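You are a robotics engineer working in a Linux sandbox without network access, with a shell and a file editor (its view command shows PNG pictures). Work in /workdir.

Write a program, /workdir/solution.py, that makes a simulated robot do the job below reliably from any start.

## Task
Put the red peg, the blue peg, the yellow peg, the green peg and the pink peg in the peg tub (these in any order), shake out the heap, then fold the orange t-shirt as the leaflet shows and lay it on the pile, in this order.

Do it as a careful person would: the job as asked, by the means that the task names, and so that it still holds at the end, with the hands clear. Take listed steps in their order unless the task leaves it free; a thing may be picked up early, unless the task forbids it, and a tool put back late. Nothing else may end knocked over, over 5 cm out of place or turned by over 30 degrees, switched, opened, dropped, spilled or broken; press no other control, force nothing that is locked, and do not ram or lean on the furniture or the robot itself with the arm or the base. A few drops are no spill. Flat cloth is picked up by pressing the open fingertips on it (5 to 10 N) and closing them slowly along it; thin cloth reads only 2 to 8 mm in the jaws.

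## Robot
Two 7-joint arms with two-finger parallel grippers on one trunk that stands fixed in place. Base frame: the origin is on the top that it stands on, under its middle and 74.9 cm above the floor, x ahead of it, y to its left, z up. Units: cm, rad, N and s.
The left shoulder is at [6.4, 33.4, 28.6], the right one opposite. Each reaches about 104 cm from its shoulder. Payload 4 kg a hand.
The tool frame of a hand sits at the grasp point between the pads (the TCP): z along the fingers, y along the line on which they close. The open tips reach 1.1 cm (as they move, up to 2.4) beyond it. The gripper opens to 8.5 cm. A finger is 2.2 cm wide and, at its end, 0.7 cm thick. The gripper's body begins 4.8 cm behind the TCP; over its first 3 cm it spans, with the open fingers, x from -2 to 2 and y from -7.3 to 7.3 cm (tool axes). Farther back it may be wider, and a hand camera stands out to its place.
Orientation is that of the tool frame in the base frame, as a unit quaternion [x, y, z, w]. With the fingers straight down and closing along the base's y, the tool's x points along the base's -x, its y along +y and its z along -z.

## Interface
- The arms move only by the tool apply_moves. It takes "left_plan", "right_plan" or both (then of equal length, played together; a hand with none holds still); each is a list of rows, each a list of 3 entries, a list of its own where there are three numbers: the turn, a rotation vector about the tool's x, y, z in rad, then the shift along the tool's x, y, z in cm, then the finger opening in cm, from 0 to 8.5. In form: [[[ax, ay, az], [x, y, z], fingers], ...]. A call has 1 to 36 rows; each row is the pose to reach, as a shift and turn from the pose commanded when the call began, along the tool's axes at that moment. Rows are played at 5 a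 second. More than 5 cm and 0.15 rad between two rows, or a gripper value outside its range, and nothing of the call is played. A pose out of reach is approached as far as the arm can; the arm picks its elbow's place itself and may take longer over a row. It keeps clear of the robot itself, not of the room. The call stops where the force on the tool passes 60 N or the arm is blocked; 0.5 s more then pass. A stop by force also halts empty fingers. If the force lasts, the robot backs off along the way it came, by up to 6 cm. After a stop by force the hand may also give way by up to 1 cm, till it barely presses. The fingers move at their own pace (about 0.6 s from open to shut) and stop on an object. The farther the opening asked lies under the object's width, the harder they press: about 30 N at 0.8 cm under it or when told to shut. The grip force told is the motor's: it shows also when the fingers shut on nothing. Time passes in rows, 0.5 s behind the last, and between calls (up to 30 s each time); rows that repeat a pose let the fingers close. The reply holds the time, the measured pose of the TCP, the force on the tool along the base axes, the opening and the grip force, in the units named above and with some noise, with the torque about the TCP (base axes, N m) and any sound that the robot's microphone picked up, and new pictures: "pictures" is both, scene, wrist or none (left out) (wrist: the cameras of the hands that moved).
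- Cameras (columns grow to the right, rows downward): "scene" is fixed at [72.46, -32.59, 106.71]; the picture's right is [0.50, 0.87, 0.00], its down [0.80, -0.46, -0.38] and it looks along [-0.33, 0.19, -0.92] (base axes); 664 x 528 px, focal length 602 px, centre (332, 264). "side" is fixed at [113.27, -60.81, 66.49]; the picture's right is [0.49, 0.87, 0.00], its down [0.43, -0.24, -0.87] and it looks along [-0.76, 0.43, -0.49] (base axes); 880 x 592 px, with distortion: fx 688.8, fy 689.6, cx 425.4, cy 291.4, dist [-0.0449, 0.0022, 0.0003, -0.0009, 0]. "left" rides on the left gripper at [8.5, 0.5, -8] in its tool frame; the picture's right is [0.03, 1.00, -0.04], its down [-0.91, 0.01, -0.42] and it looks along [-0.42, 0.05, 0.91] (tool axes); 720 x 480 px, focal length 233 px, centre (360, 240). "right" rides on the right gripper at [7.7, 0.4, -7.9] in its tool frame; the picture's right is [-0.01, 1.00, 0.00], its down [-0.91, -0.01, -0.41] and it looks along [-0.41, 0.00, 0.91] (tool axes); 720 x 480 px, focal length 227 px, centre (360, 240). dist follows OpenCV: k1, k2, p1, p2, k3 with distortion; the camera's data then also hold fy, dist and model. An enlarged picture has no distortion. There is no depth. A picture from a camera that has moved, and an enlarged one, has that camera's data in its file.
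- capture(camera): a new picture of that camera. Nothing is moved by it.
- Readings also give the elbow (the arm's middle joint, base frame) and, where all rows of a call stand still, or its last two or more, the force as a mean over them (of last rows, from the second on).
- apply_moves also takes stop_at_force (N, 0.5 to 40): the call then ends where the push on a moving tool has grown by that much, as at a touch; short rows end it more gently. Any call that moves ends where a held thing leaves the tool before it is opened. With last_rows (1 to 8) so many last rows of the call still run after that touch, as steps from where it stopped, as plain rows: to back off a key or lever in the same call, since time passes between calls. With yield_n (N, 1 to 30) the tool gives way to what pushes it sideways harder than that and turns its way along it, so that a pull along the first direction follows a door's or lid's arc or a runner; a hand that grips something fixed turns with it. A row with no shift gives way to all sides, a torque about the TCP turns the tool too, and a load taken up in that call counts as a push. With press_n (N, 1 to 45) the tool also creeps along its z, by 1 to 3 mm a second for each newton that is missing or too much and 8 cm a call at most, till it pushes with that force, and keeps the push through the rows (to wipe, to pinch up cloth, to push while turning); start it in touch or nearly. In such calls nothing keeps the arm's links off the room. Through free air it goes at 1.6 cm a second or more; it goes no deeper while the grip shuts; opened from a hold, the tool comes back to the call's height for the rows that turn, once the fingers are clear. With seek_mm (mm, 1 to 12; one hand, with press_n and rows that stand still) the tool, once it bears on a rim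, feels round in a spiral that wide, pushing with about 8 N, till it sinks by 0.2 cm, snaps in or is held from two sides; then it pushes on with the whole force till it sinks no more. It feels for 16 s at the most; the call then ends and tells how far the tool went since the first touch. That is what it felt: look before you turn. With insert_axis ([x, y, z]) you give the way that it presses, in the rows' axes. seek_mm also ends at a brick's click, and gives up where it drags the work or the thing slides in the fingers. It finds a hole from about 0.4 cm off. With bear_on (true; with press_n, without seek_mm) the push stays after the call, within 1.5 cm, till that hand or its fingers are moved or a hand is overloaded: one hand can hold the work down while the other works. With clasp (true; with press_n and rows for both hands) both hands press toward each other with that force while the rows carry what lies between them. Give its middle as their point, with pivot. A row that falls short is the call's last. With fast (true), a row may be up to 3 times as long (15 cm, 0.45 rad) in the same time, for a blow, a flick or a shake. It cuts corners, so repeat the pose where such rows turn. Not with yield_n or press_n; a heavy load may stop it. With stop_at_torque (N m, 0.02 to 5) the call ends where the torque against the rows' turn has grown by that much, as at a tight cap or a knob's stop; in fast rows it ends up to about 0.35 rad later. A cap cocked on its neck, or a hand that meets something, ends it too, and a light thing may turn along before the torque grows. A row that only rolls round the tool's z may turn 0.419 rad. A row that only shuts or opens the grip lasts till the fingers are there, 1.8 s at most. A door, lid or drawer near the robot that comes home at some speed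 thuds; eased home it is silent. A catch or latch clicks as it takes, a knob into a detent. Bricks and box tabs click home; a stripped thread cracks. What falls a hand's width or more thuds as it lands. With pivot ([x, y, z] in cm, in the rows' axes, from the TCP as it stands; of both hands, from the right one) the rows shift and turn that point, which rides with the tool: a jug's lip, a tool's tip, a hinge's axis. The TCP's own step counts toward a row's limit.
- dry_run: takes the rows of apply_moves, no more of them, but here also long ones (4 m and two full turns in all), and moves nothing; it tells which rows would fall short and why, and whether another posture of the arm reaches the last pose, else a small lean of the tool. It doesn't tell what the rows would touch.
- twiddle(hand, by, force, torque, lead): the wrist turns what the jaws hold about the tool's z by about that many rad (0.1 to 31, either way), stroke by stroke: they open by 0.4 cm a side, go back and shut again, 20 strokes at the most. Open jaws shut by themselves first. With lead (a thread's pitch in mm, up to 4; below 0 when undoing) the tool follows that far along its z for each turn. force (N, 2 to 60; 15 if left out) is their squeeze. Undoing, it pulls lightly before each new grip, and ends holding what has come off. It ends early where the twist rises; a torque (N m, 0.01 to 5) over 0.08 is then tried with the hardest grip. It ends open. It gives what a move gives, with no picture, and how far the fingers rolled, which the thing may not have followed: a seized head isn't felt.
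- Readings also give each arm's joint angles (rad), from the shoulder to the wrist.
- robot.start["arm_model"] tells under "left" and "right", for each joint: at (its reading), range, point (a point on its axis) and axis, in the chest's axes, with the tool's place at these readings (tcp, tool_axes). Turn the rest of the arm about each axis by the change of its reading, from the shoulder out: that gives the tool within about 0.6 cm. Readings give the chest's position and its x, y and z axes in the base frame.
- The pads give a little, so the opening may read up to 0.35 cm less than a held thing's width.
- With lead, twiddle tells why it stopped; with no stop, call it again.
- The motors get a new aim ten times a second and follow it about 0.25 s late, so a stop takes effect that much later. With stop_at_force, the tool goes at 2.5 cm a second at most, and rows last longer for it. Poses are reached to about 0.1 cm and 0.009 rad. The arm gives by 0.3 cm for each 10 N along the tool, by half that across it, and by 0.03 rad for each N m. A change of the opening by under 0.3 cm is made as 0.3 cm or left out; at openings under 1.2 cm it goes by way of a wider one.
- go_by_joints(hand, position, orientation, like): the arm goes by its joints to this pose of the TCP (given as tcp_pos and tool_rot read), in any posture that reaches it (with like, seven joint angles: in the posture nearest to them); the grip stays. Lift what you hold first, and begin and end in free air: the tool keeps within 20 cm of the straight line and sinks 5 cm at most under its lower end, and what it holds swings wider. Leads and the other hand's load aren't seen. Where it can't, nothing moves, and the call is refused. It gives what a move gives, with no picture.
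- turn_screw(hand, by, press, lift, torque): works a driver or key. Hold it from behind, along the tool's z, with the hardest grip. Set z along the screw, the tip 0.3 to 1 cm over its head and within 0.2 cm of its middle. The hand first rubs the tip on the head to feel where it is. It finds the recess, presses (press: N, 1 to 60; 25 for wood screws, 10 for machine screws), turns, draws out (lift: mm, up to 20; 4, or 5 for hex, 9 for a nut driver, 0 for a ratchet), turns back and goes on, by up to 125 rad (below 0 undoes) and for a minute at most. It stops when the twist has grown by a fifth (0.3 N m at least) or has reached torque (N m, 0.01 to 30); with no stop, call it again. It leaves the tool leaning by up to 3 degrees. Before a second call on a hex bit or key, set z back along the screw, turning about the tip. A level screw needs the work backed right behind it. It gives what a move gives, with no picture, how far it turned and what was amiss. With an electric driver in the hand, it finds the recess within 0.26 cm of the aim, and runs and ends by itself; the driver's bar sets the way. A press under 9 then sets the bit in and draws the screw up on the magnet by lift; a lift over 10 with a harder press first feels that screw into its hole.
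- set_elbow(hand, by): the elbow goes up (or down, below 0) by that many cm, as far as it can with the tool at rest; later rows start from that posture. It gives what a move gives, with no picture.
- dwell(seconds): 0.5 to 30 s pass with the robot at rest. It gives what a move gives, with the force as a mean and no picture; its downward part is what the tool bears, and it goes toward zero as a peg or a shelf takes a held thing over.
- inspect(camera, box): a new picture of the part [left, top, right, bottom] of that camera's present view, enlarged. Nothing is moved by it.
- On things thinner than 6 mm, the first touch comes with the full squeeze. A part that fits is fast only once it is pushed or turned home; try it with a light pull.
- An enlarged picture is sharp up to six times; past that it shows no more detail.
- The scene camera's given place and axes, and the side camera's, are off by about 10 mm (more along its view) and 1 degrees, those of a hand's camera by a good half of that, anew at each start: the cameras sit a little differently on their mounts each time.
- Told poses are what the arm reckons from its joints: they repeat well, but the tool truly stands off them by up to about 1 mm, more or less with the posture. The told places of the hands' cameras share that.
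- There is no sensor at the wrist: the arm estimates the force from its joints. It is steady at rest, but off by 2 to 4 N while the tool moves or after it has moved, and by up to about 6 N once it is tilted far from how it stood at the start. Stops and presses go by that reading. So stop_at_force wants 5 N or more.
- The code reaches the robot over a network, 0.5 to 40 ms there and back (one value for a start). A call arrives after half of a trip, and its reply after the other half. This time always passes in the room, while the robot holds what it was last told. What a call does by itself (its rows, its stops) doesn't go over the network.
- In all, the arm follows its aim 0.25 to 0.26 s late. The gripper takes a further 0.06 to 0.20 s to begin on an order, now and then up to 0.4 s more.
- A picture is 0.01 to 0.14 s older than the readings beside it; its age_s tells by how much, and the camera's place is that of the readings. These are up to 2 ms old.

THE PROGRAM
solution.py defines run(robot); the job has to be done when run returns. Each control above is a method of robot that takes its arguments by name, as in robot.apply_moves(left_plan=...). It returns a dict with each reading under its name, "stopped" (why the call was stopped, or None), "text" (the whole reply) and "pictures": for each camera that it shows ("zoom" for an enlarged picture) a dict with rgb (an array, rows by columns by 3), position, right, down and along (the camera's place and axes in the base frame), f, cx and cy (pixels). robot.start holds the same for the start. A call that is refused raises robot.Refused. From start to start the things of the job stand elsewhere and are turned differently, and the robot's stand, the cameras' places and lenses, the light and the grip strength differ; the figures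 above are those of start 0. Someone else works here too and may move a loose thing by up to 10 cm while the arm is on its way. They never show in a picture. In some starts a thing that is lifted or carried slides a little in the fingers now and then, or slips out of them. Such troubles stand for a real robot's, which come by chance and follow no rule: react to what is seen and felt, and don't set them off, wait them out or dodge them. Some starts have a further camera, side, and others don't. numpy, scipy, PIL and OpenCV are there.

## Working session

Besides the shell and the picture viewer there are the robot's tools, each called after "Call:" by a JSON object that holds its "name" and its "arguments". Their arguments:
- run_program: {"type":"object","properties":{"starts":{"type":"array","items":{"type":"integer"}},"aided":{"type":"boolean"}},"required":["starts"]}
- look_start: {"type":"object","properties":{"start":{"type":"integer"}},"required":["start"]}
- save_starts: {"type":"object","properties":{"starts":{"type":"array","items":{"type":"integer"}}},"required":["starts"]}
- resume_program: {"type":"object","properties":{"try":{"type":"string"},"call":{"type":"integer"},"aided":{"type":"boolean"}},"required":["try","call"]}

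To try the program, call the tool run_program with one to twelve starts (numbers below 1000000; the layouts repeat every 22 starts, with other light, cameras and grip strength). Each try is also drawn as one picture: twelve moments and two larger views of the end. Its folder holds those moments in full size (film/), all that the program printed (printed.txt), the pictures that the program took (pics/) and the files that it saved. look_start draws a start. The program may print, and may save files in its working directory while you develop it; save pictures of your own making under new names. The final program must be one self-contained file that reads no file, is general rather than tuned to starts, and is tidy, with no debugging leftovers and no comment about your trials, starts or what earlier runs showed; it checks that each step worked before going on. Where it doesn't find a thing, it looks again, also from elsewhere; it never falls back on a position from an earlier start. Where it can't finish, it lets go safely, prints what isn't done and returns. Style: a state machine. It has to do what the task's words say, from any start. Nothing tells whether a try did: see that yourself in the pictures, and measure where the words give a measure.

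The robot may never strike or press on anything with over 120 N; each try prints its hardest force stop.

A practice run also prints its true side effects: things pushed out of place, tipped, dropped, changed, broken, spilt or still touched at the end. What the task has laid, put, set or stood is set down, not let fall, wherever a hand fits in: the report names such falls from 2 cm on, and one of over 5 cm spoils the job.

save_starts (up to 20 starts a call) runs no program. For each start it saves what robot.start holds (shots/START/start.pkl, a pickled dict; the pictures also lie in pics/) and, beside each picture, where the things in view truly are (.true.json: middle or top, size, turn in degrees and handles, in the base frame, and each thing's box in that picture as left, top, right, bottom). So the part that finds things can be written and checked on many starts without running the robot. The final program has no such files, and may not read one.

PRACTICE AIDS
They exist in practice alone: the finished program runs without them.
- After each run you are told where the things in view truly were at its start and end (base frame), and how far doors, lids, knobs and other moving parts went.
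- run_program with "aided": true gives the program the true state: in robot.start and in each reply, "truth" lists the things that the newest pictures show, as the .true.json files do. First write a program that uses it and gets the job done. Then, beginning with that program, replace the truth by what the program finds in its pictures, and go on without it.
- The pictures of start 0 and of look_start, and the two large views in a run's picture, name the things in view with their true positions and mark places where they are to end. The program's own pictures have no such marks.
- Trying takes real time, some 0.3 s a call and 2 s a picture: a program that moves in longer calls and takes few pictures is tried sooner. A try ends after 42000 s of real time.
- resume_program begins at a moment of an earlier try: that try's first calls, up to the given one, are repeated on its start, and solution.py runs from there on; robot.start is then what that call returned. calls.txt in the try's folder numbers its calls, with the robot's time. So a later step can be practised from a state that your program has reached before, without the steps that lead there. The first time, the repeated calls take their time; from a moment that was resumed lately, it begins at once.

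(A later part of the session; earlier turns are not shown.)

```bash
cd /workdir && cat dev/src/70_fold.py
```

```text
    # ---- folding

    def fold_sides(self):
        """Fold each side over by its hem corner and by its sleeve's seam, so that the sleeve lies back on it."""
        cloth, shirt, frame = self.cloth, self.shirt, self.frame
        self.done("shake out the heap")
        self.visits["lay"] = self.visits["tuck"] = 0
        if not self.again("fold", FOLDINGS + 1):
            return self.give_up
        foot = np.mean([shirt.edge(frame.world((5, 0)), side * frame.left) for side in (1, -1)], 0)
        axis = unit(frame.world(shirt.collar(frame).mean(0)) - foot)
        self.frame = frame = Frame(foot - 5 * axis, float(angle_of(axis)))
        for k, side in enumerate((1, -1)):
            shirt, inward = self.see_shirt() if k else shirt, -side * frame.left
            sleeve = min(17.0, side * frame.local(shirt.edge(frame.world((33, 0)), -inward))[1] - 1.3)
            seam = Spot(frame.world((33, side * sleeve)), inward, 3.0)
            hem = self.corner_spot(shirt.corners(frame, deg(135))[k], frame.ahead, inward)
            folds = []
            for spot, crease, stroke in ((cloth.level_spot(seam), 8.95, 1.0), (hem, 8.45, 3.2)):
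                ahead, left = frame.local(spot.bite)
                folds.append(Fold(spot, frame.world((ahead, 2 * side * crease - left)), 1.5, stroke))
            together, singly = cloth.folders(folds), [cloth.folders([fold]) for fold in folds]
            for _, work in [together] if together[0] < singly[0][0] + singly[1][0] + 10 else singly:
                cloth.fold(work)
        return self.fold_hem

    def fold_hem(self):
        """Check the strip that the sides have left, and fold its hem up to the collar."""
        self.fallback = self.fold_hem
        shirt = self.see_shirt()
        frame, size = shirt.rectangle(self.frame.angle)
        if size[0] < FOLDED[0] + 4:
            return self.check_packet
        self.measures = dict(length=size[0], width=size[1], out=shirt.sticks_out(frame, size), off=self.frame.local(frame.origin)[1], **{f"w{v}": norm(shirt.edge(frame.world((v - 21, 0)), frame.left) - shirt.edge(frame.world((v - 21, 0)), -frame.left)) for v in (3, 20, 35)})  # DEV
        if self.overhang().max() > 0 and self.again("tuck", 3):
            return self.tuck
        if not (self.good_enough(abs(size[1] - FOLDED[1]) - 2.2, NECK[0] - 2.5 - size[0], shirt.sticks_out(frame, size) - 2.5)
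                and self.again("fold the hem", 9)):
            return self.shake_out
        crease, folds = size[0] / 2 - FOLDED[0] - 0.8, []
        for side in (1, -1):
            spot = self.cloth.level_spot(Spot(shirt.rear_corner(frame, side) + 0.9 * frame.ahead, frame.ahead, 3.8, deg(30), 0.1))
            ahead, left = frame.local(spot.bite)
            folds.append(Fold(spot, frame.world((2 * crease - ahead, left)), 2.2, 4.5))
        self.cloth.fold(self.cloth.folders(folds)[1])
        self.frame = frame
        self.laid = frame.world([(-4, 13), (25, 13), (25, -13), (-4, -13)])
        return self.check_packet

    def overhang(self):
        """How much too far each point of the strip's outline lies from its middle line or from its side."""
        outline, (strip, size) = self.shirt.outline, self.shirt.rectangle(self.frame.angle)
        return np.maximum(np.abs(self.frame.local(outline)[:, 1]) - FOLDED[1] / 2 - 1.6,
                          np.abs(strip.local(outline)[:, 1]) - size[1] / 2 - 1.3)

    def tuck(self):
        """Fold in what still stands out at a side of the strip."""
        frame = self.frame
        ahead, left = frame.local(self.shirt.outline[np.argmax(self.overhang())])
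        side = np.sign(left)
        spot = self.cloth.level_spot(Spot(frame.world((ahead, left - 0.8 * side)), -side * frame.left, 3.0))
        target = frame.world((ahead, side * np.clip(17.0 - abs(left), 1.0, 5.5)))
        self.cloth.fold(self.cloth.folders([Fold(spot, target, 2.2, 2.5)])[1])
        return self.fold_hem

    def good_enough(self, *excesses):
        """Whether no measure is over its limit; the last attempt at folding is judged less strictly."""
        return max(excesses) < (0.0 if self.visits["fold"] < FOLDINGS else 1.5)

    def check_packet(self):
        """Check the folded shirt, wherever it lies."""
        self.fallback = self.check_packet
        shirt = self.see_shirt(0.8)
        if self.on_pile().mean() > 0.1:
            return self.check_pile
        self.cover, self.pile.top = None, PILE_TOP
        self.frame, size = shirt.rectangle(self.frame.angle)
        self.measures = dict(length=size[0], width=size[1], out=shirt.sticks_out(self.frame, size), fill=shirt.area / size.prod())  # DEV
        neat = self.good_enough(*np.abs(size - FOLDED) - 2.2, shirt.sticks_out(self.frame, size) - 1.6)
        if neat and not shirt.face_up:
            return self.fetch_pile if self.again("fetch the pile", 9) else self.give_up
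        self.after_pile = self.shake_out
        return self.return_pile

    # ---- the pile

    def on_pile(self):
        """Which of the shirt's points lie over the pile."""
        return (np.abs(self.room.pile.local(self.shirt.points)) < np.divide(PILE, 2)).all(1)

    def see_pile(self):
        """Find the pile, by the t-shirt if that covers it, and the board under it."""
        def under_shirt(view, room, near):
            shirt = Shirt(view, room, Grid(near, (60, 60), 0.25), PILE_TOP + 1.2)
            return shirt.found and Frame(shirt.centre, shirt.rectangle(near.angle - self.cover.angle)[0].angle).placed(self.cover)

        tray = self.pile
        view = self.see_tray(tray, under_shirt if self.cover else find_pile)
        tray.board = tray.frame.seen(find_pile_board(view, self.room, tray.frame.placed(tray.board), tray.top))
        return tray.frame

    def closed_end(self, side):
        """The spots at which the hands take the folded shirt."""
        return {hand: Spot(self.shirt.rear_corner(self.frame, SIDE[hand] * side) + self.frame.ahead, self.frame.ahead,
                           5.5, deg(15), 0.1, deg(12), 0.62) for hand in HANDS}

    def carry(self, spots, pile):
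        """The ways of the hands that lift the folded shirt by its closed end and lay it on a pile, turned over."""
        left, right = (spots[hand].bite for hand in HANDS)
        middle, angle, span, ahead = (left + right) / 2, float(angle_of(left - right)), norm(left - right), self.frame.ahead
        side, table = -np.sign(across(ahead) @ (left - right)), self.room.table
        stops = [(xyz(middle + v * ahead, table + z), angle, span) for v, z in ((0, 0), (4.5, 8), (13, 19), (14, 30))]
        shorter, aside = FOLDED[0] - np.ptp(self.shirt.outline @ ahead), -self.frame.local(middle)[1]
        slant = 0.5 * wrap(self.frame.angle + math.pi / 2 - angle, math.pi)
        lane = Frame(pile.world((shorter / 2 + 0.2, aside + 8 * slant)), pile.angle + slant)
        stops += [(xyz(lane.world((v, 0)), table + PILE_TOP + z), lane.angle + side * math.pi / 2, span - 0.2) for v, z in LAY_ON_PILE]
        (lifted, *_), (arrived, final, _) = stops[3:5]
        if lifted[0] + arrived[0] < 50:
            stops.insert(4, (np.r_[27.0, (lifted + arrived)[1:] / 2], np.mean(uncrossed(np.r_[angle, final])), span))
        ways = self.cloth.abreast(*stops)
        for left, right in zip(*ways.values()):
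            for way in (left, right):
                way.jaws, way.slack, way.rigid = angle_of(left.at - right.at) + math.pi / 2, deg(15), 25.0
                way.cant, way.lean = deg(16 if way.at[2] < table + PILE_TOP + 2 else 48), np.zeros(2)
        return ways

    def carrying(self, pile):
        """The cost of laying the folded shirt on the pile in that frame, and the hands' side there."""
        choices = []
        with self.room.as_if(pile=pile):
            for side in (1, -1):
                spots = self.closed_end(-side)
                _, worst, total = self.arms.plan({hand: [self.cloth.over_spot(spots[hand], 0.0), *path]
                                                  for hand, path in self.carry(spots, pile).items()}, from_here=False)
                choices.append((worst + 0.3 * total, side))
        return min(choices)

    def fetch_pile(self):
        """Slide the pile to where both hands can lay the shirt on it, if they can't where it stands."""
        pile = self.see_pile()
        stands = sorted(((cost + self.carrying(stand)[0] + 8 * sum(stand.near(tried) for tried in self.stands_tried), stand)
                         for cost, stand, _ in self.layout.pile_stands(7, walk(self.shirt.outline, 5.0)[0])),
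                        key=lambda stand: stand[0])
        least, stand = np.inf, pile
        for cost, other in stands:
            if cost < least and not other.near(pile):
                cost += 1.5 * self.pile.plan(other)[0]
            if cost < least:
                least, stand = cost, other
        self.stands_tried.append(stand)
        if not stand.near(pile):
            self.pile.slide(stand)
            if not self.see_pile().near(stand, 2.5, deg(8)):
                return self.check_packet
        return self.lay_on_pile

    def lay_on_pile(self):
        """Lift the folded shirt by its closed end and lay it down the other way, so that it is turned over."""
        cloth, pile = self.cloth, self.room.pile
        self.frame = self.see_shirt(0.8).rectangle(self.frame.angle)[0]
        spots = self.closed_end(-self.carrying(pile)[1])
        ways = self.carry(spots, pile)
        cloth.pinch(spots, ways, 15.0)
        self.laid = pile.corners((32, 28))
        carry, lay = ({hand: path[part] for hand, path in ways.items()} for part in np.s_[:-5, -5:])
        self.arms.go(carry, lay, pace=(3.0, 0.12), hold=2)
        cloth.check_held(HANDS)
        cloth.lay(lay, 4.5, GENTLE)
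        self.stands_tried, self.visits["straighten"] = [], 0
        return self.check_pile

    def check_pile(self):
        """Check that the shirt lies neatly on the pile, with its edges on the pile's and its collar on top, in the middle."""
        pile, shirt = self.room.pile, self.see_shirt(PILE_TOP + 1.2)
        frame, size = shirt.rectangle(pile.angle)
        self.cover, self.pile.top = Frame(shirt.centre, frame.angle).seen(pile), FULL_PILE_TOP - 1
        off_edges = np.abs(pile.local(frame.corners(size)) - pile.local(pile.corners(PILE))).max()
        off_middle = abs(shirt.neckline(frame)[:, 1].mean())
        self.measures = dict(collar=off_middle, length=size[0], width=size[1], dv=pile.local(frame.origin)[0], du=pile.local(frame.origin)[1], turn=math.degrees(frame.angle - pile.angle), edges=off_edges, out=shirt.sticks_out(frame, size), pull=self.collar_pull()[0], nu=shirt.neckline(pile)[:, 1].mean(), nv=shirt.neckline(pile)[:, 0].mean())  # DEV
        askew = (1.6 if off_edges < 2.2 else 0.7) < self.collar_pull()[0] < 7
        if shirt.face_up and off_edges < 5 and askew and self.again("straighten", 3):
            return self.straighten
        square = np.abs(size - FOLDED - 0.2).max() < 2.2 and off_edges < 2.4 and shirt.sticks_out(frame, size) < 1.5
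        if square and shirt.face_up and off_middle < 2.3:
            self.done("fold the t-shirt", "lay it neatly on the pile")
        elif self.visits["fold"] < FOLDINGS and self.again("take back", 6):
            return self.take_back
        self.after_pile = self.return_board
        return self.return_pile

    def collar_pull(self):
        """How far a tip of the collar wants to be pulled outward or ahead, on which side, and its shift on the pile."""
        shifts = COLLAR_ON_PILE - self.shirt.neckline(self.room.pile)
        return max((norm(over(shift * (1, side))), side, shift) for side, shift in zip((1, -1), shifts))

    def straighten(self):
        """Draw the shirt's upper half into line by one shoulder, and draw out the crease that this leaves by the other."""
        _, side, shift = self.collar_pull()
        self.pull_shoulder(side, np.array([max(shift[0], -0.8), 0.85 * shift[1]]))
        if abs(shift[1]) > 2:
            short = (COLLAR_ON_PILE - self.see_shirt(PILE_TOP + 1.2).neckline(self.room.pile))[int(side > 0), 0]
            self.pull_shoulder(-side, np.array([np.clip(short + 0.7, 0.3, 0.35 * abs(shift[1])), 0.0]))
        return self.check_pile

    def pull_shoulder(self, side, shift):
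        cloth, pile = self.cloth, self.room.pile
        left, right = pile.world(self.shirt.neckline(pile))
        neck = Frame((left + right) / 2, angle_of(left - right) - math.pi / 2)
        spot = Spot(self.shirt.nearest(neck.world((-0.9, 6.6 * side))) - 0.9 * neck.ahead, -neck.ahead, 3.0, deg(30))
        start, level = pile.local(spot.bite), self.room.table + PILE_TOP
        ways = [Way(xyz(pile.world(start + share * shift + (ahead, 0)), level + height), 0.0, neck.angle,
                    deg(45), deg(56), deg(48), rigid=5.0)
                for share, ahead, height in ((0.2, -0.3, 4.5), (1.1, -0.3, 4.5), (1, 0, 1), (1, 2.5, 1))]
        hand = min(HANDS, key=lambda h: self.arms.cost({h: [cloth.over_spot(spot, 0.0), *ways]}))
        cloth.pinch({hand: spot}, {hand: ways}, 15.0)
        cloth.lay({hand: ways}, 3.0, (1.5, 0.1))

    def take_back(self):
        """Lift the shirt off the pile and put it down where it was folded, to begin anew."""
        arms, cloth, room = self.arms, self.cloth, self.room
        points = self.shirt.points[self.shirt.grid.depth(self.shirt.mask)[self.shirt.mask] > 3]
        spot = Spot(points[np.argmin(norm(points - room.pile.origin))], room.pile.ahead, 5.0, thickness=0.2)
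        spot = cloth.level_spot(spot, self.shirt.centre)
        ways = [Way(xyz(xy, room.table + z)) for xy, z in ((spot.at, 42), (self.frame.origin, 42), (self.frame.origin, 6))]
        hand = min(HANDS, key=lambda h: arms.cost({h: [cloth.over_spot(spot, 0.0), *ways]}))
        cloth.pinch({hand: spot}, {hand: ways}, 18.0)
        self.laid = self.frame.corners((36, 36))
        arms.go({hand: ways})
        cloth.check_held([hand])
        cloth.let_go([hand], 5.5)
        return self.check_packet

    def return_pile(self):
        self.fallback = self.return_pile
        return self.put_back(self.pile, self.see_pile, self.after_pile)

    def return_board(self):
        self.fallback = self.return_board
        return self.put_back(self.board, self.see_board, self.stop)

    def put_back(self, tray, see, then):
        """Slide a board back to where it stood, and see that it stands there."""
        step = f"put the {tray.name} back in its place"
        if tray.home and self.again(step, 5):
            see()
            if not tray.is_home(min(2.0 + 0.5 * self.visits[step], 3.5)):
                tray.slide_home()
                return self.fallback
        elif not tray.is_home(3.5):
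            self.undone.append(step)
        self.visits[step], self.fallback = 0, then
        return then
```

```bash
cd /workdir && cat dev/src/10_arms.py
```

```text
# ---------------------------------------------------------------- the arms

SHOULDER = {hand: np.array([6.0, 33.0 * SIDE[hand], 28.6]) for hand in HANDS}
REST = {hand: np.array([42.0, 44.0 * SIDE[hand], 36.0]) for hand in HANDS}
UPPER_ARM, FOREARM, WRIST_TO_TCP = 42.1, 31.4, 31.0
UNDOABLE = 30.0

# The longest step and turn of a row; the last of these needs fast rows.
GENTLE, STEADY, BRISK = (2.5, 0.12), (4.2, 0.13), (9.0, 0.3)

# How far each ball of the hand and of the arm may stand off its place, as the arm picks its elbow's place itself.
SWAY = np.array([0, 0, 0, 0.5, 1.0] + [0] * 8 + [1.5, 2.5, 3.2, 3.5, 3.2, 2.5, 1.5])


def hand_balls(grip):
    """Balls (x, y, z, radius) that enclose the hand, in its tool frame; the first five lie on its axis."""
    finger, knuckle = grip / 2 + 0.4, 3.0 + grip / 4
    return np.array([(0, 0, -3, 1.5), (0, 0, -11, 4.5), (0, 0, -17, 4.2), (0, 0, -24, 4.5), (0, 0, -31, 5.2),
                     (0, finger, -1, 1.0), (0, -finger, -1, 1.0), (0, knuckle, -5.5, 2.3), (0, -knuckle, -5.5, 2.3),
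                     (8.5, 0, -8.5, 2.6), (-3.9, 0, -11, 2.3), (6, 2.3, -17.5, 3), (6, -2.3, -17.5, 3)], float)


def tip_offset(axes, grip):
    """From the TCP to the point between the fingertips that is level with their lowest edge."""
    beyond = np.sqrt(5.715 ** 2 - (np.asarray(grip) / 2 - 0.55) ** 2) - 3.27
    lower = np.abs(axes[..., 2, 1]) * (0.6 + np.asarray(grip) / 2)
    return axes[..., 2] * beyond[..., None] - axes[..., 0] * np.clip(5 * axes[..., 2:, 0], -1, 1) - lower[..., None] * UP


def tool_axes(heading, lean):
    """The camera's side faces `heading`; then the fingertips swing out from straight down by `lean`."""
    turn = Rotation.from_rotvec(xyz(-across(lean), 0.0)) * Rotation.from_rotvec(np.asarray(heading)[..., None] * UP)
    return turn.as_matrix() * [1, -1, -1]


def tool_of(poses):
    """The TCP and tool axes of poses, which are (fingertip x, y, z, heading, lean x, lean y, grip)."""
    axes = tool_axes(poses[..., 3], poses[..., 4:6])
    return poses[..., :3] - tip_offset(axes, poses[..., 6]), axes


def azimuth(hand, point):
    return angle_of(np.asarray(point)[..., :2] - SHOULDER[hand][:2])


def raised_elbow(hand, wrist):
    """The centre of the circle that the elbow can swing round, and the elbow at its highest."""
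    span = np.clip(norm(wrist - SHOULDER[hand]), 12.0, UPPER_ARM + FOREARM - 0.05)[..., None]
    line = unit(wrist - SHOULDER[hand])
    foot = (UPPER_ARM ** 2 - FOREARM ** 2 + span ** 2) / (2 * span)
    centre = SHOULDER[hand] + foot * line
    return centre, centre + np.sqrt(UPPER_ARM ** 2 - foot ** 2) * unit(UP - line * line[..., 2:])


def strain(hand, points):
    """A quick measure of how awkward places are for a hand's fingertips."""
    radius = norm(points[..., :2] - SHOULDER[hand][:2])
    upright, leaning = (np.sqrt(over(72.0 ** 2 - (points[..., 2] + 33.4 * math.cos(lean) - 28.6) ** 2))
                        + 33.4 * math.sin(lean) for lean in (deg(10), deg(60)))
    far = 2.0 * (over(radius, upright) / (leaning - upright)) ** 2 + 3.0 * over(radius, leaning - 1)
    near = (over(28.0, radius) / 8) ** 3 + (over(17.0, norm(points[..., :2])) / 4) ** 2
    return far + near + over(15.0, norm(points[..., :2] - SHOULDER[OTHER[hand]][:2]))


def pair_strain(left, right):
    """The same for both hands, with the cost of arms that come close or cross."""
    gaps = []
    for hand, own, other in (("left", left, right), ("right", right, left)):
        arm, offset = own[..., :2] - SHOULDER[hand][:2], other[..., :2] - SHOULDER[hand][:2]
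        beside = -SIDE[hand] * (across(unit(arm)) * offset).sum(-1)
        gaps.append(np.where((unit(arm) * offset).sum(-1) < norm(arm), beside, norm(offset - arm)))
    return strain("left", left) + strain("right", right) + (over(11.0, np.minimum(*gaps)) / 7) ** 2


@dataclass
class Way:
    """A point of a path for the fingertips; the planner picks how the hand is turned there."""
    at: np.ndarray
    grip: float = 0.0
    jaws: float = None          # if given, the jaws close level, along this direction
    slack: float = 0.0          # or up to this far off it
    tilt: float = deg(50)       # and the hand tilts about that line by no more than this
    cant: float = 0.0           # how far the jaws may be out of level
    pitch: float = 0.0          # the tilt about the jaws' line from which `tilt` counts
    scoop: np.ndarray = 0.0     # the lean from which `cant` counts
    lean: np.ndarray = None     # if given, the lean that would be best
    beside: tuple = None        # if given, the frame, size and height of a thing that stands close by
    turn: float = 0.0           # how far what is held has turned since the last point
    rigid: float = 0.0          # how much it matters that the hand neither twists nor pitches against what it holds
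    sees: np.ndarray = None     # if given, `at` is a place for the camera, which has to see these points


class Stances:
    """Poses of a hand, with the room they need and their cost; with `most`, only so many of the cheapest."""

    def __init__(self, hand, poses, cost, room, most=None):
        tcp, axes = tool_of(poses)
        shoulder, wrist = SHOULDER[hand], tcp - WRIST_TO_TCP * axes[..., 2]
        elbow = raised_elbow(hand, wrist)[1]
        on_hand = hand_balls(poses[:, 6].max())
        on_arm = [wrist + f * (elbow - wrist) for f in (0.25, 0.5, 0.75, 1.0)]
        sunk = raised_elbow(hand, wrist + unit(wrist - shoulder))[1]
        on_arm += [sunk + f * (shoulder - sunk) for f in (0.2, 0.4, 0.6)]
        balls = np.concatenate([tcp[:, None] + on_hand[:, :3] @ axes.transpose(0, 2, 1), np.stack(on_arm, 1)], 1)
        self.radii = np.array([*on_hand[:, 3], 4.6, 4.6, 4.8, 6.0, 5.0, 5.0, 5.0])
        cost = cost + self._joint_cost(shoulder, elbow, wrist, axes) + 0.5 * norm(poses[:, 4:6])
        keep = cost < cost.min() + (25 if most else np.inf)
        cost, poses, balls = cost[keep], poses[keep], balls[keep]
        bulky = self.radii > 2
        columns = np.min([np.hypot(norm(balls[:, :13, :2] - s[:2]), over(balls[:, :13, 2], 33.0)) - 2.5 * (s is not shoulder)
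                          for s in SHOULDER.values()], 0) - np.where(balls[:, :13, 2] > 20, 6.0, 4.6)
        spare = room.distance(balls) - self.radii
        cost += 3.0 * over(1.5, spare)[:, bulky].sum(1) + 0.3 * over(4.0, spare[:, bulky].min(1))
        cost += 1.2 * over(5.5, spare[:, 13:].min(1)) + 3.0 * np.clip(3.5 - spare[:, 17:].min(1), 0.0, 3.0)
        cost += 6.0 * over(self.radii + 0.5, balls[..., 2] - room.table)[:, bulky].sum(1)
        cost += 3.0 * over(self.radii[:13] + 1.5, columns).sum(1)
        keep = np.argsort(cost)[:most] if most else slice(None)
        self.poses, self.cost, self.balls = poses[keep], cost[keep], balls[keep]

    @staticmethod
    def _joint_cost(shoulder, elbow, wrist, axes):
        span, forearm = norm(wrist - shoulder), unit(wrist - elbow)
        outward = unit(xyz(wrist - shoulder, 0.0))
        pitch = np.arcsin((unit(elbow - shoulder) * outward).sum(-1))
        hinge = np.cross(forearm, axes[..., 2])
        bend = np.arccos(np.clip((forearm * axes[..., 2]).sum(-1), -1, 1))
        droop = np.arcsin(np.clip((hinge * np.cross(UP, outward)).sum(-1), -1, 1))
        roll = np.arccos(np.clip(-(unit(hinge) * axes[..., 1]).sum(-1), -1, 1))
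        return (12 * over(span, 72.0) + 0.05 * over(span, 62.0) + 12 * over(26.0, span) + 1.5 * over(deg(10), pitch)
                + 40 * over(bend, deg(110)) + 20 * over(deg(18), droop) + 20 * over(roll, deg(145)) + 0.04 * roll ** 2)

    def gaps_to(self, other, choice, slim):
        """The gaps to one pose of the other arm; a slim arm has nothing standing off its axis."""
        use = np.r_[0:5, 13:20] if slim else np.arange(20)
        balls, radii = other.balls[choice, use], (other.radii + SWAY)[use]
        flat = self.balls.reshape(-1, 3)
        apart = np.sqrt(over((flat ** 2).sum(1)[:, None] + (balls ** 2).sum(1) - 2 * flat @ balls.T))
        return ((apart - radii).min(1).reshape(len(self.poses), -1) - self.radii - SWAY).min(1)

    def gaps(self, other):
        """The gaps to the other arm, pose by pose."""
        apart = norm(self.balls[:, :, None] - other.balls[:, None])
        return (apart - (self.radii + SWAY)[:, None] - other.radii - SWAY).min((1, 2))


class Arms:
    """Plans and plays the moves of both arms."""

    def __init__(self, robot, room):
        self.robot, self.room, self.now = robot, room, robot.start
        self.grip = {hand: min(8.5, self.opening(hand)) for hand in HANDS}
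        self.meetings = 0
        self.pressing = {}      # the commanded axes of hands that give under a press
        self.mount = {}
        for hand in HANDS:
            picture = robot.start["pictures"].get(hand) or robot.capture(camera=hand)["pictures"][hand]
            tcp, axes = self.tool(hand)
            self.mount[hand] = ((picture["position"] - tcp) @ axes,
                                np.array([picture["right"], picture["down"], picture["along"]]) @ axes,
                                np.array([picture["cx"], picture["cy"]]) / picture["f"])

    def tool(self, hand):
        return np.array(self.now[hand + "_tcp_pos"]), Rotation.from_quat(self.now[hand + "_tool_rot"]).as_matrix()

    def pose(self, hand):
        tcp, axes = self.tool(hand)
        tip = tcp + tip_offset(axes, self.grip[hand])
        lean = unit(axes[:2, 2]) * math.acos(min(1.0, -axes[2, 2]))
        upright = Rotation.from_rotvec(xyz(across(lean), 0.0)).apply(axes[:, 0])
        heading = azimuth(hand, tip) + wrap(angle_of(upright) - azimuth(hand, tip))
        return np.array([*tip, heading, *lean, self.grip[hand]])

    def tip(self, hand):
        return self.pose(hand)[:3]

    def opening(self, hand):
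        return float(self.now[hand + "_opening"])

    def force(self, hand):
        return np.array(self.now[hand + "_wrist_force"])

    def call(self, control, **arguments):
        try:
            reply = getattr(self.robot, control)(**arguments)
        except self.robot.Refused as refusal:
            raise Trouble(f"{control} was refused: {refusal}") from refusal
        if "left_tcp_pos" in reply:
            self.now = reply
        if control in ("apply_moves", "go_by_joints"):
            self.pressing = {}
        return reply

    # ---- planning

    def nearness(self, gap):
        """The cost of a gap between the arms; it grows each time that they have been in each other's way."""
        return 6.0 * over(1.2, gap) + (0.25 + 0.5 * min(self.meetings, 3)) * over(4.5, gap)

    def stances(self, hand, way):
        facing = azimuth(hand, way.at)
        if way.jaws is None:
            turn, out, side = (np.radians(a).ravel() for a in np.meshgrid(
                np.arange(-150, 151, 15), (-45, -30, -15, 0, 12, 24, 36, 48, 60, 70), (-32, -14, 0, 14, 32)))
            heading = round(facing / deg(15)) * deg(15) + turn
            lean, cost = out[:, None] * along(facing) + side[:, None] * across(along(facing)), 0 * turn
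        else:
            off, flip, out, side = (a.ravel() for a in np.meshgrid(
                np.linspace(-way.slack, way.slack, 1 + 2 * math.ceil(way.slack / deg(15) - 0.01)), (-1, 0, 1),
                np.linspace(-way.tilt, way.tilt, 1 + 2 * math.ceil(way.tilt / deg(7))),
                np.linspace(-way.cant, way.cant, 1 + 2 * math.ceil(way.cant / deg(8)))))
            heading = facing + wrap(way.jaws + math.pi / 2 + off - facing, math.pi) + flip * math.pi
            lean = (way.pitch + out[:, None]) * along(heading) + side[:, None] * across(along(heading)) + way.scoop
            cost = 4 * off ** 2 + 99 * (np.abs(heading - facing) > deg(165))
            cost += out ** 2 + 20 * side ** 2 if way.lean is None else 0
        if way.lean is not None:
            cost += 2.5 * norm(lean - way.lean) ** 2
        if way.beside:
            (frame, size, top), axes, balls = way.beside, tool_axes(heading, lean), hand_balls(way.grip)
            points = way.at + balls[:, :3] @ axes.transpose(0, 2, 1) - tip_offset(axes, way.grip)[:, None]
            outside = xyz(np.abs(frame.local(points[..., :2])) - np.divide(size, 2), points[..., 2] - way.at[2] - top)
            cost += 4 * over(balls[:, 3], norm(over(outside))).sum(1) + 0.4 * over(norm(points[:, 4] - SHOULDER[hand]), 69.0)
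        tips = np.tile(np.asarray(way.at, float), (len(heading), 1))
        if way.sees is not None:
            shifts = np.repeat([-24.0, -16.0, -8.0, 0.0, 10.0], len(heading))
            heading, lean = np.tile(heading, 5), np.tile(lean, (5, 1))
            tips, cost = self._viewpoints(hand, way, way.at + shifts[:, None] * xyz(along(facing), 0.0), heading, lean)
            cost += 0.1 * np.abs(shifts)
        keep = cost < cost.min() + 12
        poses = np.column_stack([tips, heading, lean, np.full(len(tips), way.grip)])
        return Stances(hand, poses[keep], cost[keep], self.room, 450)

    def _viewpoints(self, hand, way, cameras, heading, lean):
        """The fingertips' places for these places of the camera, and the cost of what it would miss."""
        offset, camera_axes, half_field = self.mount[hand]
        axes = tool_axes(heading, lean)
        rays = unit(way.sees - cameras[:, None]) @ axes
        seen = rays @ camera_axes.T
        outside = over(np.abs(np.arctan2(seen[..., :2], seen[..., 2:])), np.arctan(half_field) - 0.05).sum(-1)
        covered = over(np.arctan2(-rays[..., 0], rays[..., 2]), math.atan2(offset[0] - 1.8, 2.5 - offset[2]))
        return cameras - axes @ offset + tip_offset(axes, way.grip), 25 * (outside + covered).max(1)

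    def plan(self, ways, from_here=True):
        """The cheapest poses through each hand's ways, and the cost of the worst point and of the whole.

        For a way that is None, the hand stays as it stands now.
        """
        count = len(next(iter(ways.values())))
        stances, steps = {}, {}
        for hand in HANDS if from_here else ways:
            path = [None] * from_here + ways.get(hand, [None] * count)
            still = Stances(hand, self.pose(hand)[None], 0.0, self.room)
            still.cost[:] = 0
            known = {key: self.stances(hand, way) if way else still for key, way in {id(way): way for way in path}.items()}
            stances[hand] = [known[id(way)] for way in path]
            steps[hand] = [self._step_cost(a.poses, b.poses, *((way.turn, way.rigid) if a is not b and way else ()))
                           for a, b, way in zip(stances[hand], stances[hand][1:], path[1:])]
        extra = {hand: [0.0] * len(stances[hand]) for hand in stances}
        chosen = {hand: self._cheapest(stances[hand], steps[hand], extra[hand]) for hand in stances}
        for slim, hand in itertools.product((True, False), HANDS) if len(stances) == 2 else ():
            extra[hand] = [self.nearness(own.gaps_to(other, choice, slim)) for own, other, choice
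                           in zip(stances[hand], stances[OTHER[hand]], chosen[OTHER[hand]][0])]
            chosen[hand] = self._cheapest(stances[hand], steps[hand], extra[hand])
        worst = max((stance.cost + more)[choice] for hand in stances for stance, more, choice
                    in list(zip(stances[hand], extra[hand], chosen[hand][0]))[-count:])
        poses = {hand: np.array([s.poses[c] for s, c in zip(stances[hand], chosen[hand][0])])[-count:] for hand in ways}
        return poses, worst, sum(total for _, total in chosen.values())

    @staticmethod
    def _step_cost(before, after, turn=0.0, rigid=0.0):
        before, after = before.astype(np.float32), after.astype(np.float32)
        twist = np.abs(after[None, :, 3] - before[:, None, 3] - np.float32(turn))
        swing = np.hypot(after[None, :, 4] - before[:, None, 4], after[None, :, 5] - before[:, None, 5])
        stiff = 1.5 if max(before[0, 6], after[0, 6]) < 2 else 0.15
        short = 1 + 20 * math.exp(-norm(after[0, :3] - before[0, :3]) / 3)
        first, second = ((poses[:, 4:6] * along(poses[:, 3])).sum(1) for poses in (before, after))
        wrench = twist + np.abs(second - first[:, None])
        return short * (stiff * twist + 0.3 * swing) + 0.2 * twist ** 2 + 0.6 * swing ** 2 + rigid * wrench

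    @staticmethod
    def _cheapest(stances, steps, extra):
        total, back = stances[0].cost + extra[0], []
        for stance, step, more in zip(stances[1:], steps, extra[1:]):
            through = total[:, None].astype(np.float32) + step
            back.append(through.argmin(0))
            total = through.min(0) + stance.cost + more
        choices = [int(total.argmin())]
        for pointers in reversed(back):
            choices.insert(0, int(pointers[choices[0]]))
        return choices, float(total.min())

    def cost(self, ways):
        return self.plan(ways, from_here=False)[2]

    def route(self, ways, then):
        """Poses through the ways from which those in `then` can follow, the cost of the worst point, and the arms' least gap.

        More points are put in where the straight way between two poses is worse than either.
        """
        more = max(map(len, then.values()), default=0)
        for _ in range(3):
            count = len(next(iter(ways.values())))
            poses, worst, _ = self.plan({hand: path + then.get(hand, path[-1:] * more) for hand, path in ways.items()})
            paths = {hand: np.vstack([self.pose(hand), *poses.get(hand, [self.pose(hand)] * count)[:count]]) for hand in HANDS}
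            left, right = (Stances(hand, np.linspace(path[:-1], path[1:], 7).reshape(-1, 7), 0.0, self.room)
                           for hand, path in paths.items())
            gaps = left.gaps(right)
            cost = (np.maximum(left.cost, right.cost) + self.nearness(gaps)).reshape(7, count)
            excess = cost.max(0) - np.maximum(cost[0], cost[-1])
            if excess.max() < 2:
                break
            ways = {hand: list(path) for hand, path in ways.items()}
            for k, (hand, path) in itertools.product(np.flatnonzero(excess >= 2)[::-1], ways.items()):
                way = path[k] and replace(path[k], turn=path[k].turn / 2)
                path[k:k + 1] = [way and Way(paths[hand][k:k + 2, :3].mean(0), way.grip, turn=way.turn, rigid=way.rigid), way]
        return {hand: paths[hand][1:] for hand in ways}, max(worst, excess.max()), gaps.min()

    # ---- moving

    def play(self, poses, pace=STEADY, hold=0, **options):
        """Go through the poses; returns whether a touch that was asked for ended the move."""
        paths = {hand: [self.pose(hand)] for hand in poses}
        for goals in zip(*poses.values()):
            stretches = [(path[-1], goal) for path, goal in zip(paths.values(), goals)]
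            landing = pace[0] > 5 and any(goal[2] < min(start[2] - 1, self.room.table + 10) for start, goal in stretches)
            rows = next((n for n in range(1, 60) if all(self._within(hand, np.linspace(*stretch, n + 1), STEADY if landing else pace)
                                                        for hand, stretch in zip(paths, stretches))), 60)
            for path, stretch in zip(paths.values(), stretches):
                path.extend(np.linspace(*stretch, rows + 1)[1:])
        paths = {hand: np.array(path[1:] + path[-1:] * hold) for hand, path in paths.items()}
        if pace[0] > 5:
            options["fast"] = True
        done, setbacks = 0, 0
        while done < len(next(iter(paths.values()))):
            part = {hand: path[done:done + 36] for hand, path in paths.items()}
            gives = bool(self.pressing) or "press_n" in options
            reply = self.call("apply_moves", pictures="none", **options,
                              **{hand + "_plan": self._rows(hand, path) for hand, path in part.items()})
            self.grip.update({hand: float(path[-1, 6]) for hand, path in part.items()})
            slipped = "left the tool" in (reply["stopped"] or "")
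            if reply["stopped"] and not slipped:
                if "stop_at_force" in options:
                    return True
                raise Trouble(f"a move was stopped: {reply['stopped']}")
            if "fast" in options and not slipped and self._misses(part)[-1] > 0.6:
                self.call("dwell", seconds=0.5)
            misses = self._misses(part)
            if not slipped and (misses[-1] < 1.5 or gives):
                self.pressing = {hand: tool_of(path[-1])[1] for hand, path in part.items() if "press_n" in options}
                done += 36
                continue
            if slipped and any(self.opening(hand) < self.grip[hand] + 0.08 for hand in part if self.grip[hand] < 2):
                raise Trouble("what was held left the fingers")
            blocked = max(norm(self.force(hand)) for hand in part) > 12
            if blocked or setbacks > 2 or not (slipped or any([self.raise_elbow(hand) for hand in part])):
                self.meetings += "other arm" in reply["text"]
                raise Trouble("a move fell short")
            done, setbacks = done + int(misses.argmin()), setbacks + 1
        return False

    def _misses(self, paths):
        """How far the hands are from each row of their paths."""
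        return np.max([norm((path - self.pose(hand))[:, :6] * [1, 1, 1, 0, 5, 5]) for hand, path in paths.items()], 0)

    @staticmethod
    def _within(hand, path, pace):
        """Whether these rows keep to a pace, and ask no more of the shoulder and the elbow than they can follow."""
        tcp, axes = tool_of(path)
        turns = Rotation.from_matrix(axes[:-1].transpose(0, 2, 1) @ axes[1:]).magnitude()
        wrist = tcp - WRIST_TO_TCP * axes[..., 2]
        forearm = unit(wrist - raised_elbow(hand, wrist)[1])
        return (norm(np.diff(path[:, :3], axis=0)).max() <= pace[0] and norm(np.diff(tcp, axis=0)).max() <= pace[0] + 0.6
                and turns.max() <= pace[1] and norm(np.diff(forearm, axis=0)).max() <= max(0.16, pace[1] - 0.14)
                and np.abs(wrap(np.diff(azimuth(hand, wrist)))).max() <= 0.24)

    def _rows(self, hand, path):
        origin, start = self.tool(hand)
        start = self.pressing.get(hand, start)
        tcp, axes = tool_of(path)
        turns, shifts = Rotation.from_matrix(start.T @ axes).as_rotvec(), (tcp - origin) @ start
        return [[t.tolist(), s.tolist(), float(g)] for t, s, g in zip(turns, shifts, np.clip(path[:, 6], 0, 8.5))]

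    def nudge(self, shifts, grip=None, **options):
        """Shift hands from where they are, through one offset or several, without turning them."""
        poses = {}
        for hand, offsets in shifts.items():
            poses[hand] = self.pose(hand) + np.pad(np.atleast_2d(offsets).astype(float), ((0, 0), (0, 4)))
            poses[hand][:, 6] = self.grip[hand] if grip is None else grip
        return self.play(poses, **options)

    def go(self, ways, then=None, **options):
        """Go through the ways, in poses from which the ways in `then` can follow."""
        return self.follow(*self.route(ways, then or {})[:2], **options)

    def follow(self, poses, worst, **options):
        if worst > UNDOABLE:
            raise Trouble("the arms can't get there")
        return self.play(poses, **options)

    def travel(self, goals, clearance, then=None, detour=True):
        """Take the hands over everything to their goals: at once, in turn, or by way of their rests if they would meet.

        A hand without a goal goes to its rest.
        """
        rests = {hand: Way(REST[hand], max(self.grip[hand], 3.0)) for hand in HANDS if norm(self.tip(hand) - REST[hand]) > 2}
        detour, goals = detour and len(goals) == 2 and rests, {**rests, **goals}
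        if not goals:
            return
        count = 1 + math.ceil(max(norm((goal.at - self.tip(hand))[:2]) for hand, goal in goals.items()) / 16)
        arcs = {hand: self._arc(hand, goal, clearance, count) for hand, goal in goals.items()}
        poses, worst, gap = self.route(arcs, then or {})
        for first in HANDS if len(goals) == 2 and worst > 3 else ():
            ahead, behind = arcs[first], arcs[OTHER[first]]
            in_turn = self.route({first: ahead + ahead[-1:] * len(behind), OTHER[first]: [None] * len(ahead) + behind}, then or {})
            if in_turn[1] + self.nearness(in_turn[2]) < worst + self.nearness(gap) - 1.5:
                poses, worst, gap = in_turn
        if detour and (gap < 0.5 or worst > UNDOABLE):
            self.travel({}, 16.0)
            return self.travel(goals, clearance, then, False)
        self.follow(poses, worst, pace=BRISK)
        for hand in goals:
            self.raise_elbow(hand)
            wound = abs(self.now[hand + "_joint angles"][0] + SIDE[hand] * azimuth(hand, self.tip(hand))) > 1.7
            if wound and self.tip(hand)[2] > self.room.table + 8:
                self.unwind(hand, self.pose(hand)[:6])

    def _arc(self, hand, goal, clearance, count):
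        """Ways round the shoulder to a goal, each high enough for the stretches before and after it."""
        end = goal.at if goal.sees is None else self.stances(hand, goal).poses[0, :3]
        ends = [(azimuth(hand, p), max(20.0, norm(p[:2] - SHOULDER[hand][:2])), p[2]) for p in (self.tip(hand), end)]
        fine = np.linspace(*ends, 8 * count - 7)
        track = SHOULDER[hand][:2] + along(fine[:, 0]) * fine[:, 1:2]
        return [Way(xyz(track[k], max(fine[k, 2], self.room.highest(track[max(k - 8, 0):k + 9], 5.0) + 6.0,
                                      self.room.table + clearance)), goal.grip) for k in range(0, len(fine), 8)] + [goal]

    def rise(self, height):
        """Open both hands and take them up to at least that height, and toward the middle of their reach."""
        shifts = {}
        for hand in HANDS:
            tip = self.tip(hand)
            climb, radius = over(height, tip[2]), norm(tip[:2] - SHOULDER[hand][:2])
            back = xyz(along(azimuth(hand, tip)), 0.0) * np.clip(48 - radius, -0.8 * climb, 0.4 * climb)
            shifts[hand] = [min(climb, 5.0) * UP + 0.1 * back, climb * UP + back]
        self.nudge(shifts, grip=4.0)

    def part(self):
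        """Take each hand a little up and, where there is room, away from the other arm."""
        poses = {}
        for hand in HANDS:
            outward = SIDE[hand] * across(along(azimuth(hand, self.tip(hand))))
            choices = self.pose(hand) + [[*(step * outward), 3, 0, 0, 0, 0] for step in (6, 3, 0)]
            poses[hand] = Stances(hand, choices, np.arange(3.0), self.room, 1).poses
        self.play(poses)

    def swivel(self, hand):
        """How far the elbow has drifted from its highest place."""
        tcp, axes = self.tool(hand)
        return norm(raised_elbow(hand, tcp - WRIST_TO_TCP * axes[:, 2])[1] - self.now[hand + "_elbow"])

    def raise_elbow(self, hand):
        """Raise an elbow that has drifted, the sooner the nearer the arm is to things; returns whether it had."""
        upper_arm = np.linspace(self.now[hand + "_elbow"], SHOULDER[hand], 6)[:4]
        drifted = self.swivel(hand) > np.interp(self.room.distance(upper_arm).min(), (11.0, 16.0), (5.0, 8.5))
        if drifted:
            self.call("set_elbow", hand=hand, by=20)
        return drifted

    def unwind(self, hand, pose):
        """Go by the joints to a pose high over the table, elbow up and wrist unwound."""
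        tcp, axes = tool_of(np.array([*pose, self.grip[hand]]))
        self.call("go_by_joints", hand=hand, position=tcp.tolist(), orientation=Rotation.from_matrix(axes).as_quat().tolist(),
                  like=[float(-SIDE[hand] * azimuth(hand, tcp)), 0.4, 0.0, 1.5, 0.0, 1.2, 0.0])
```

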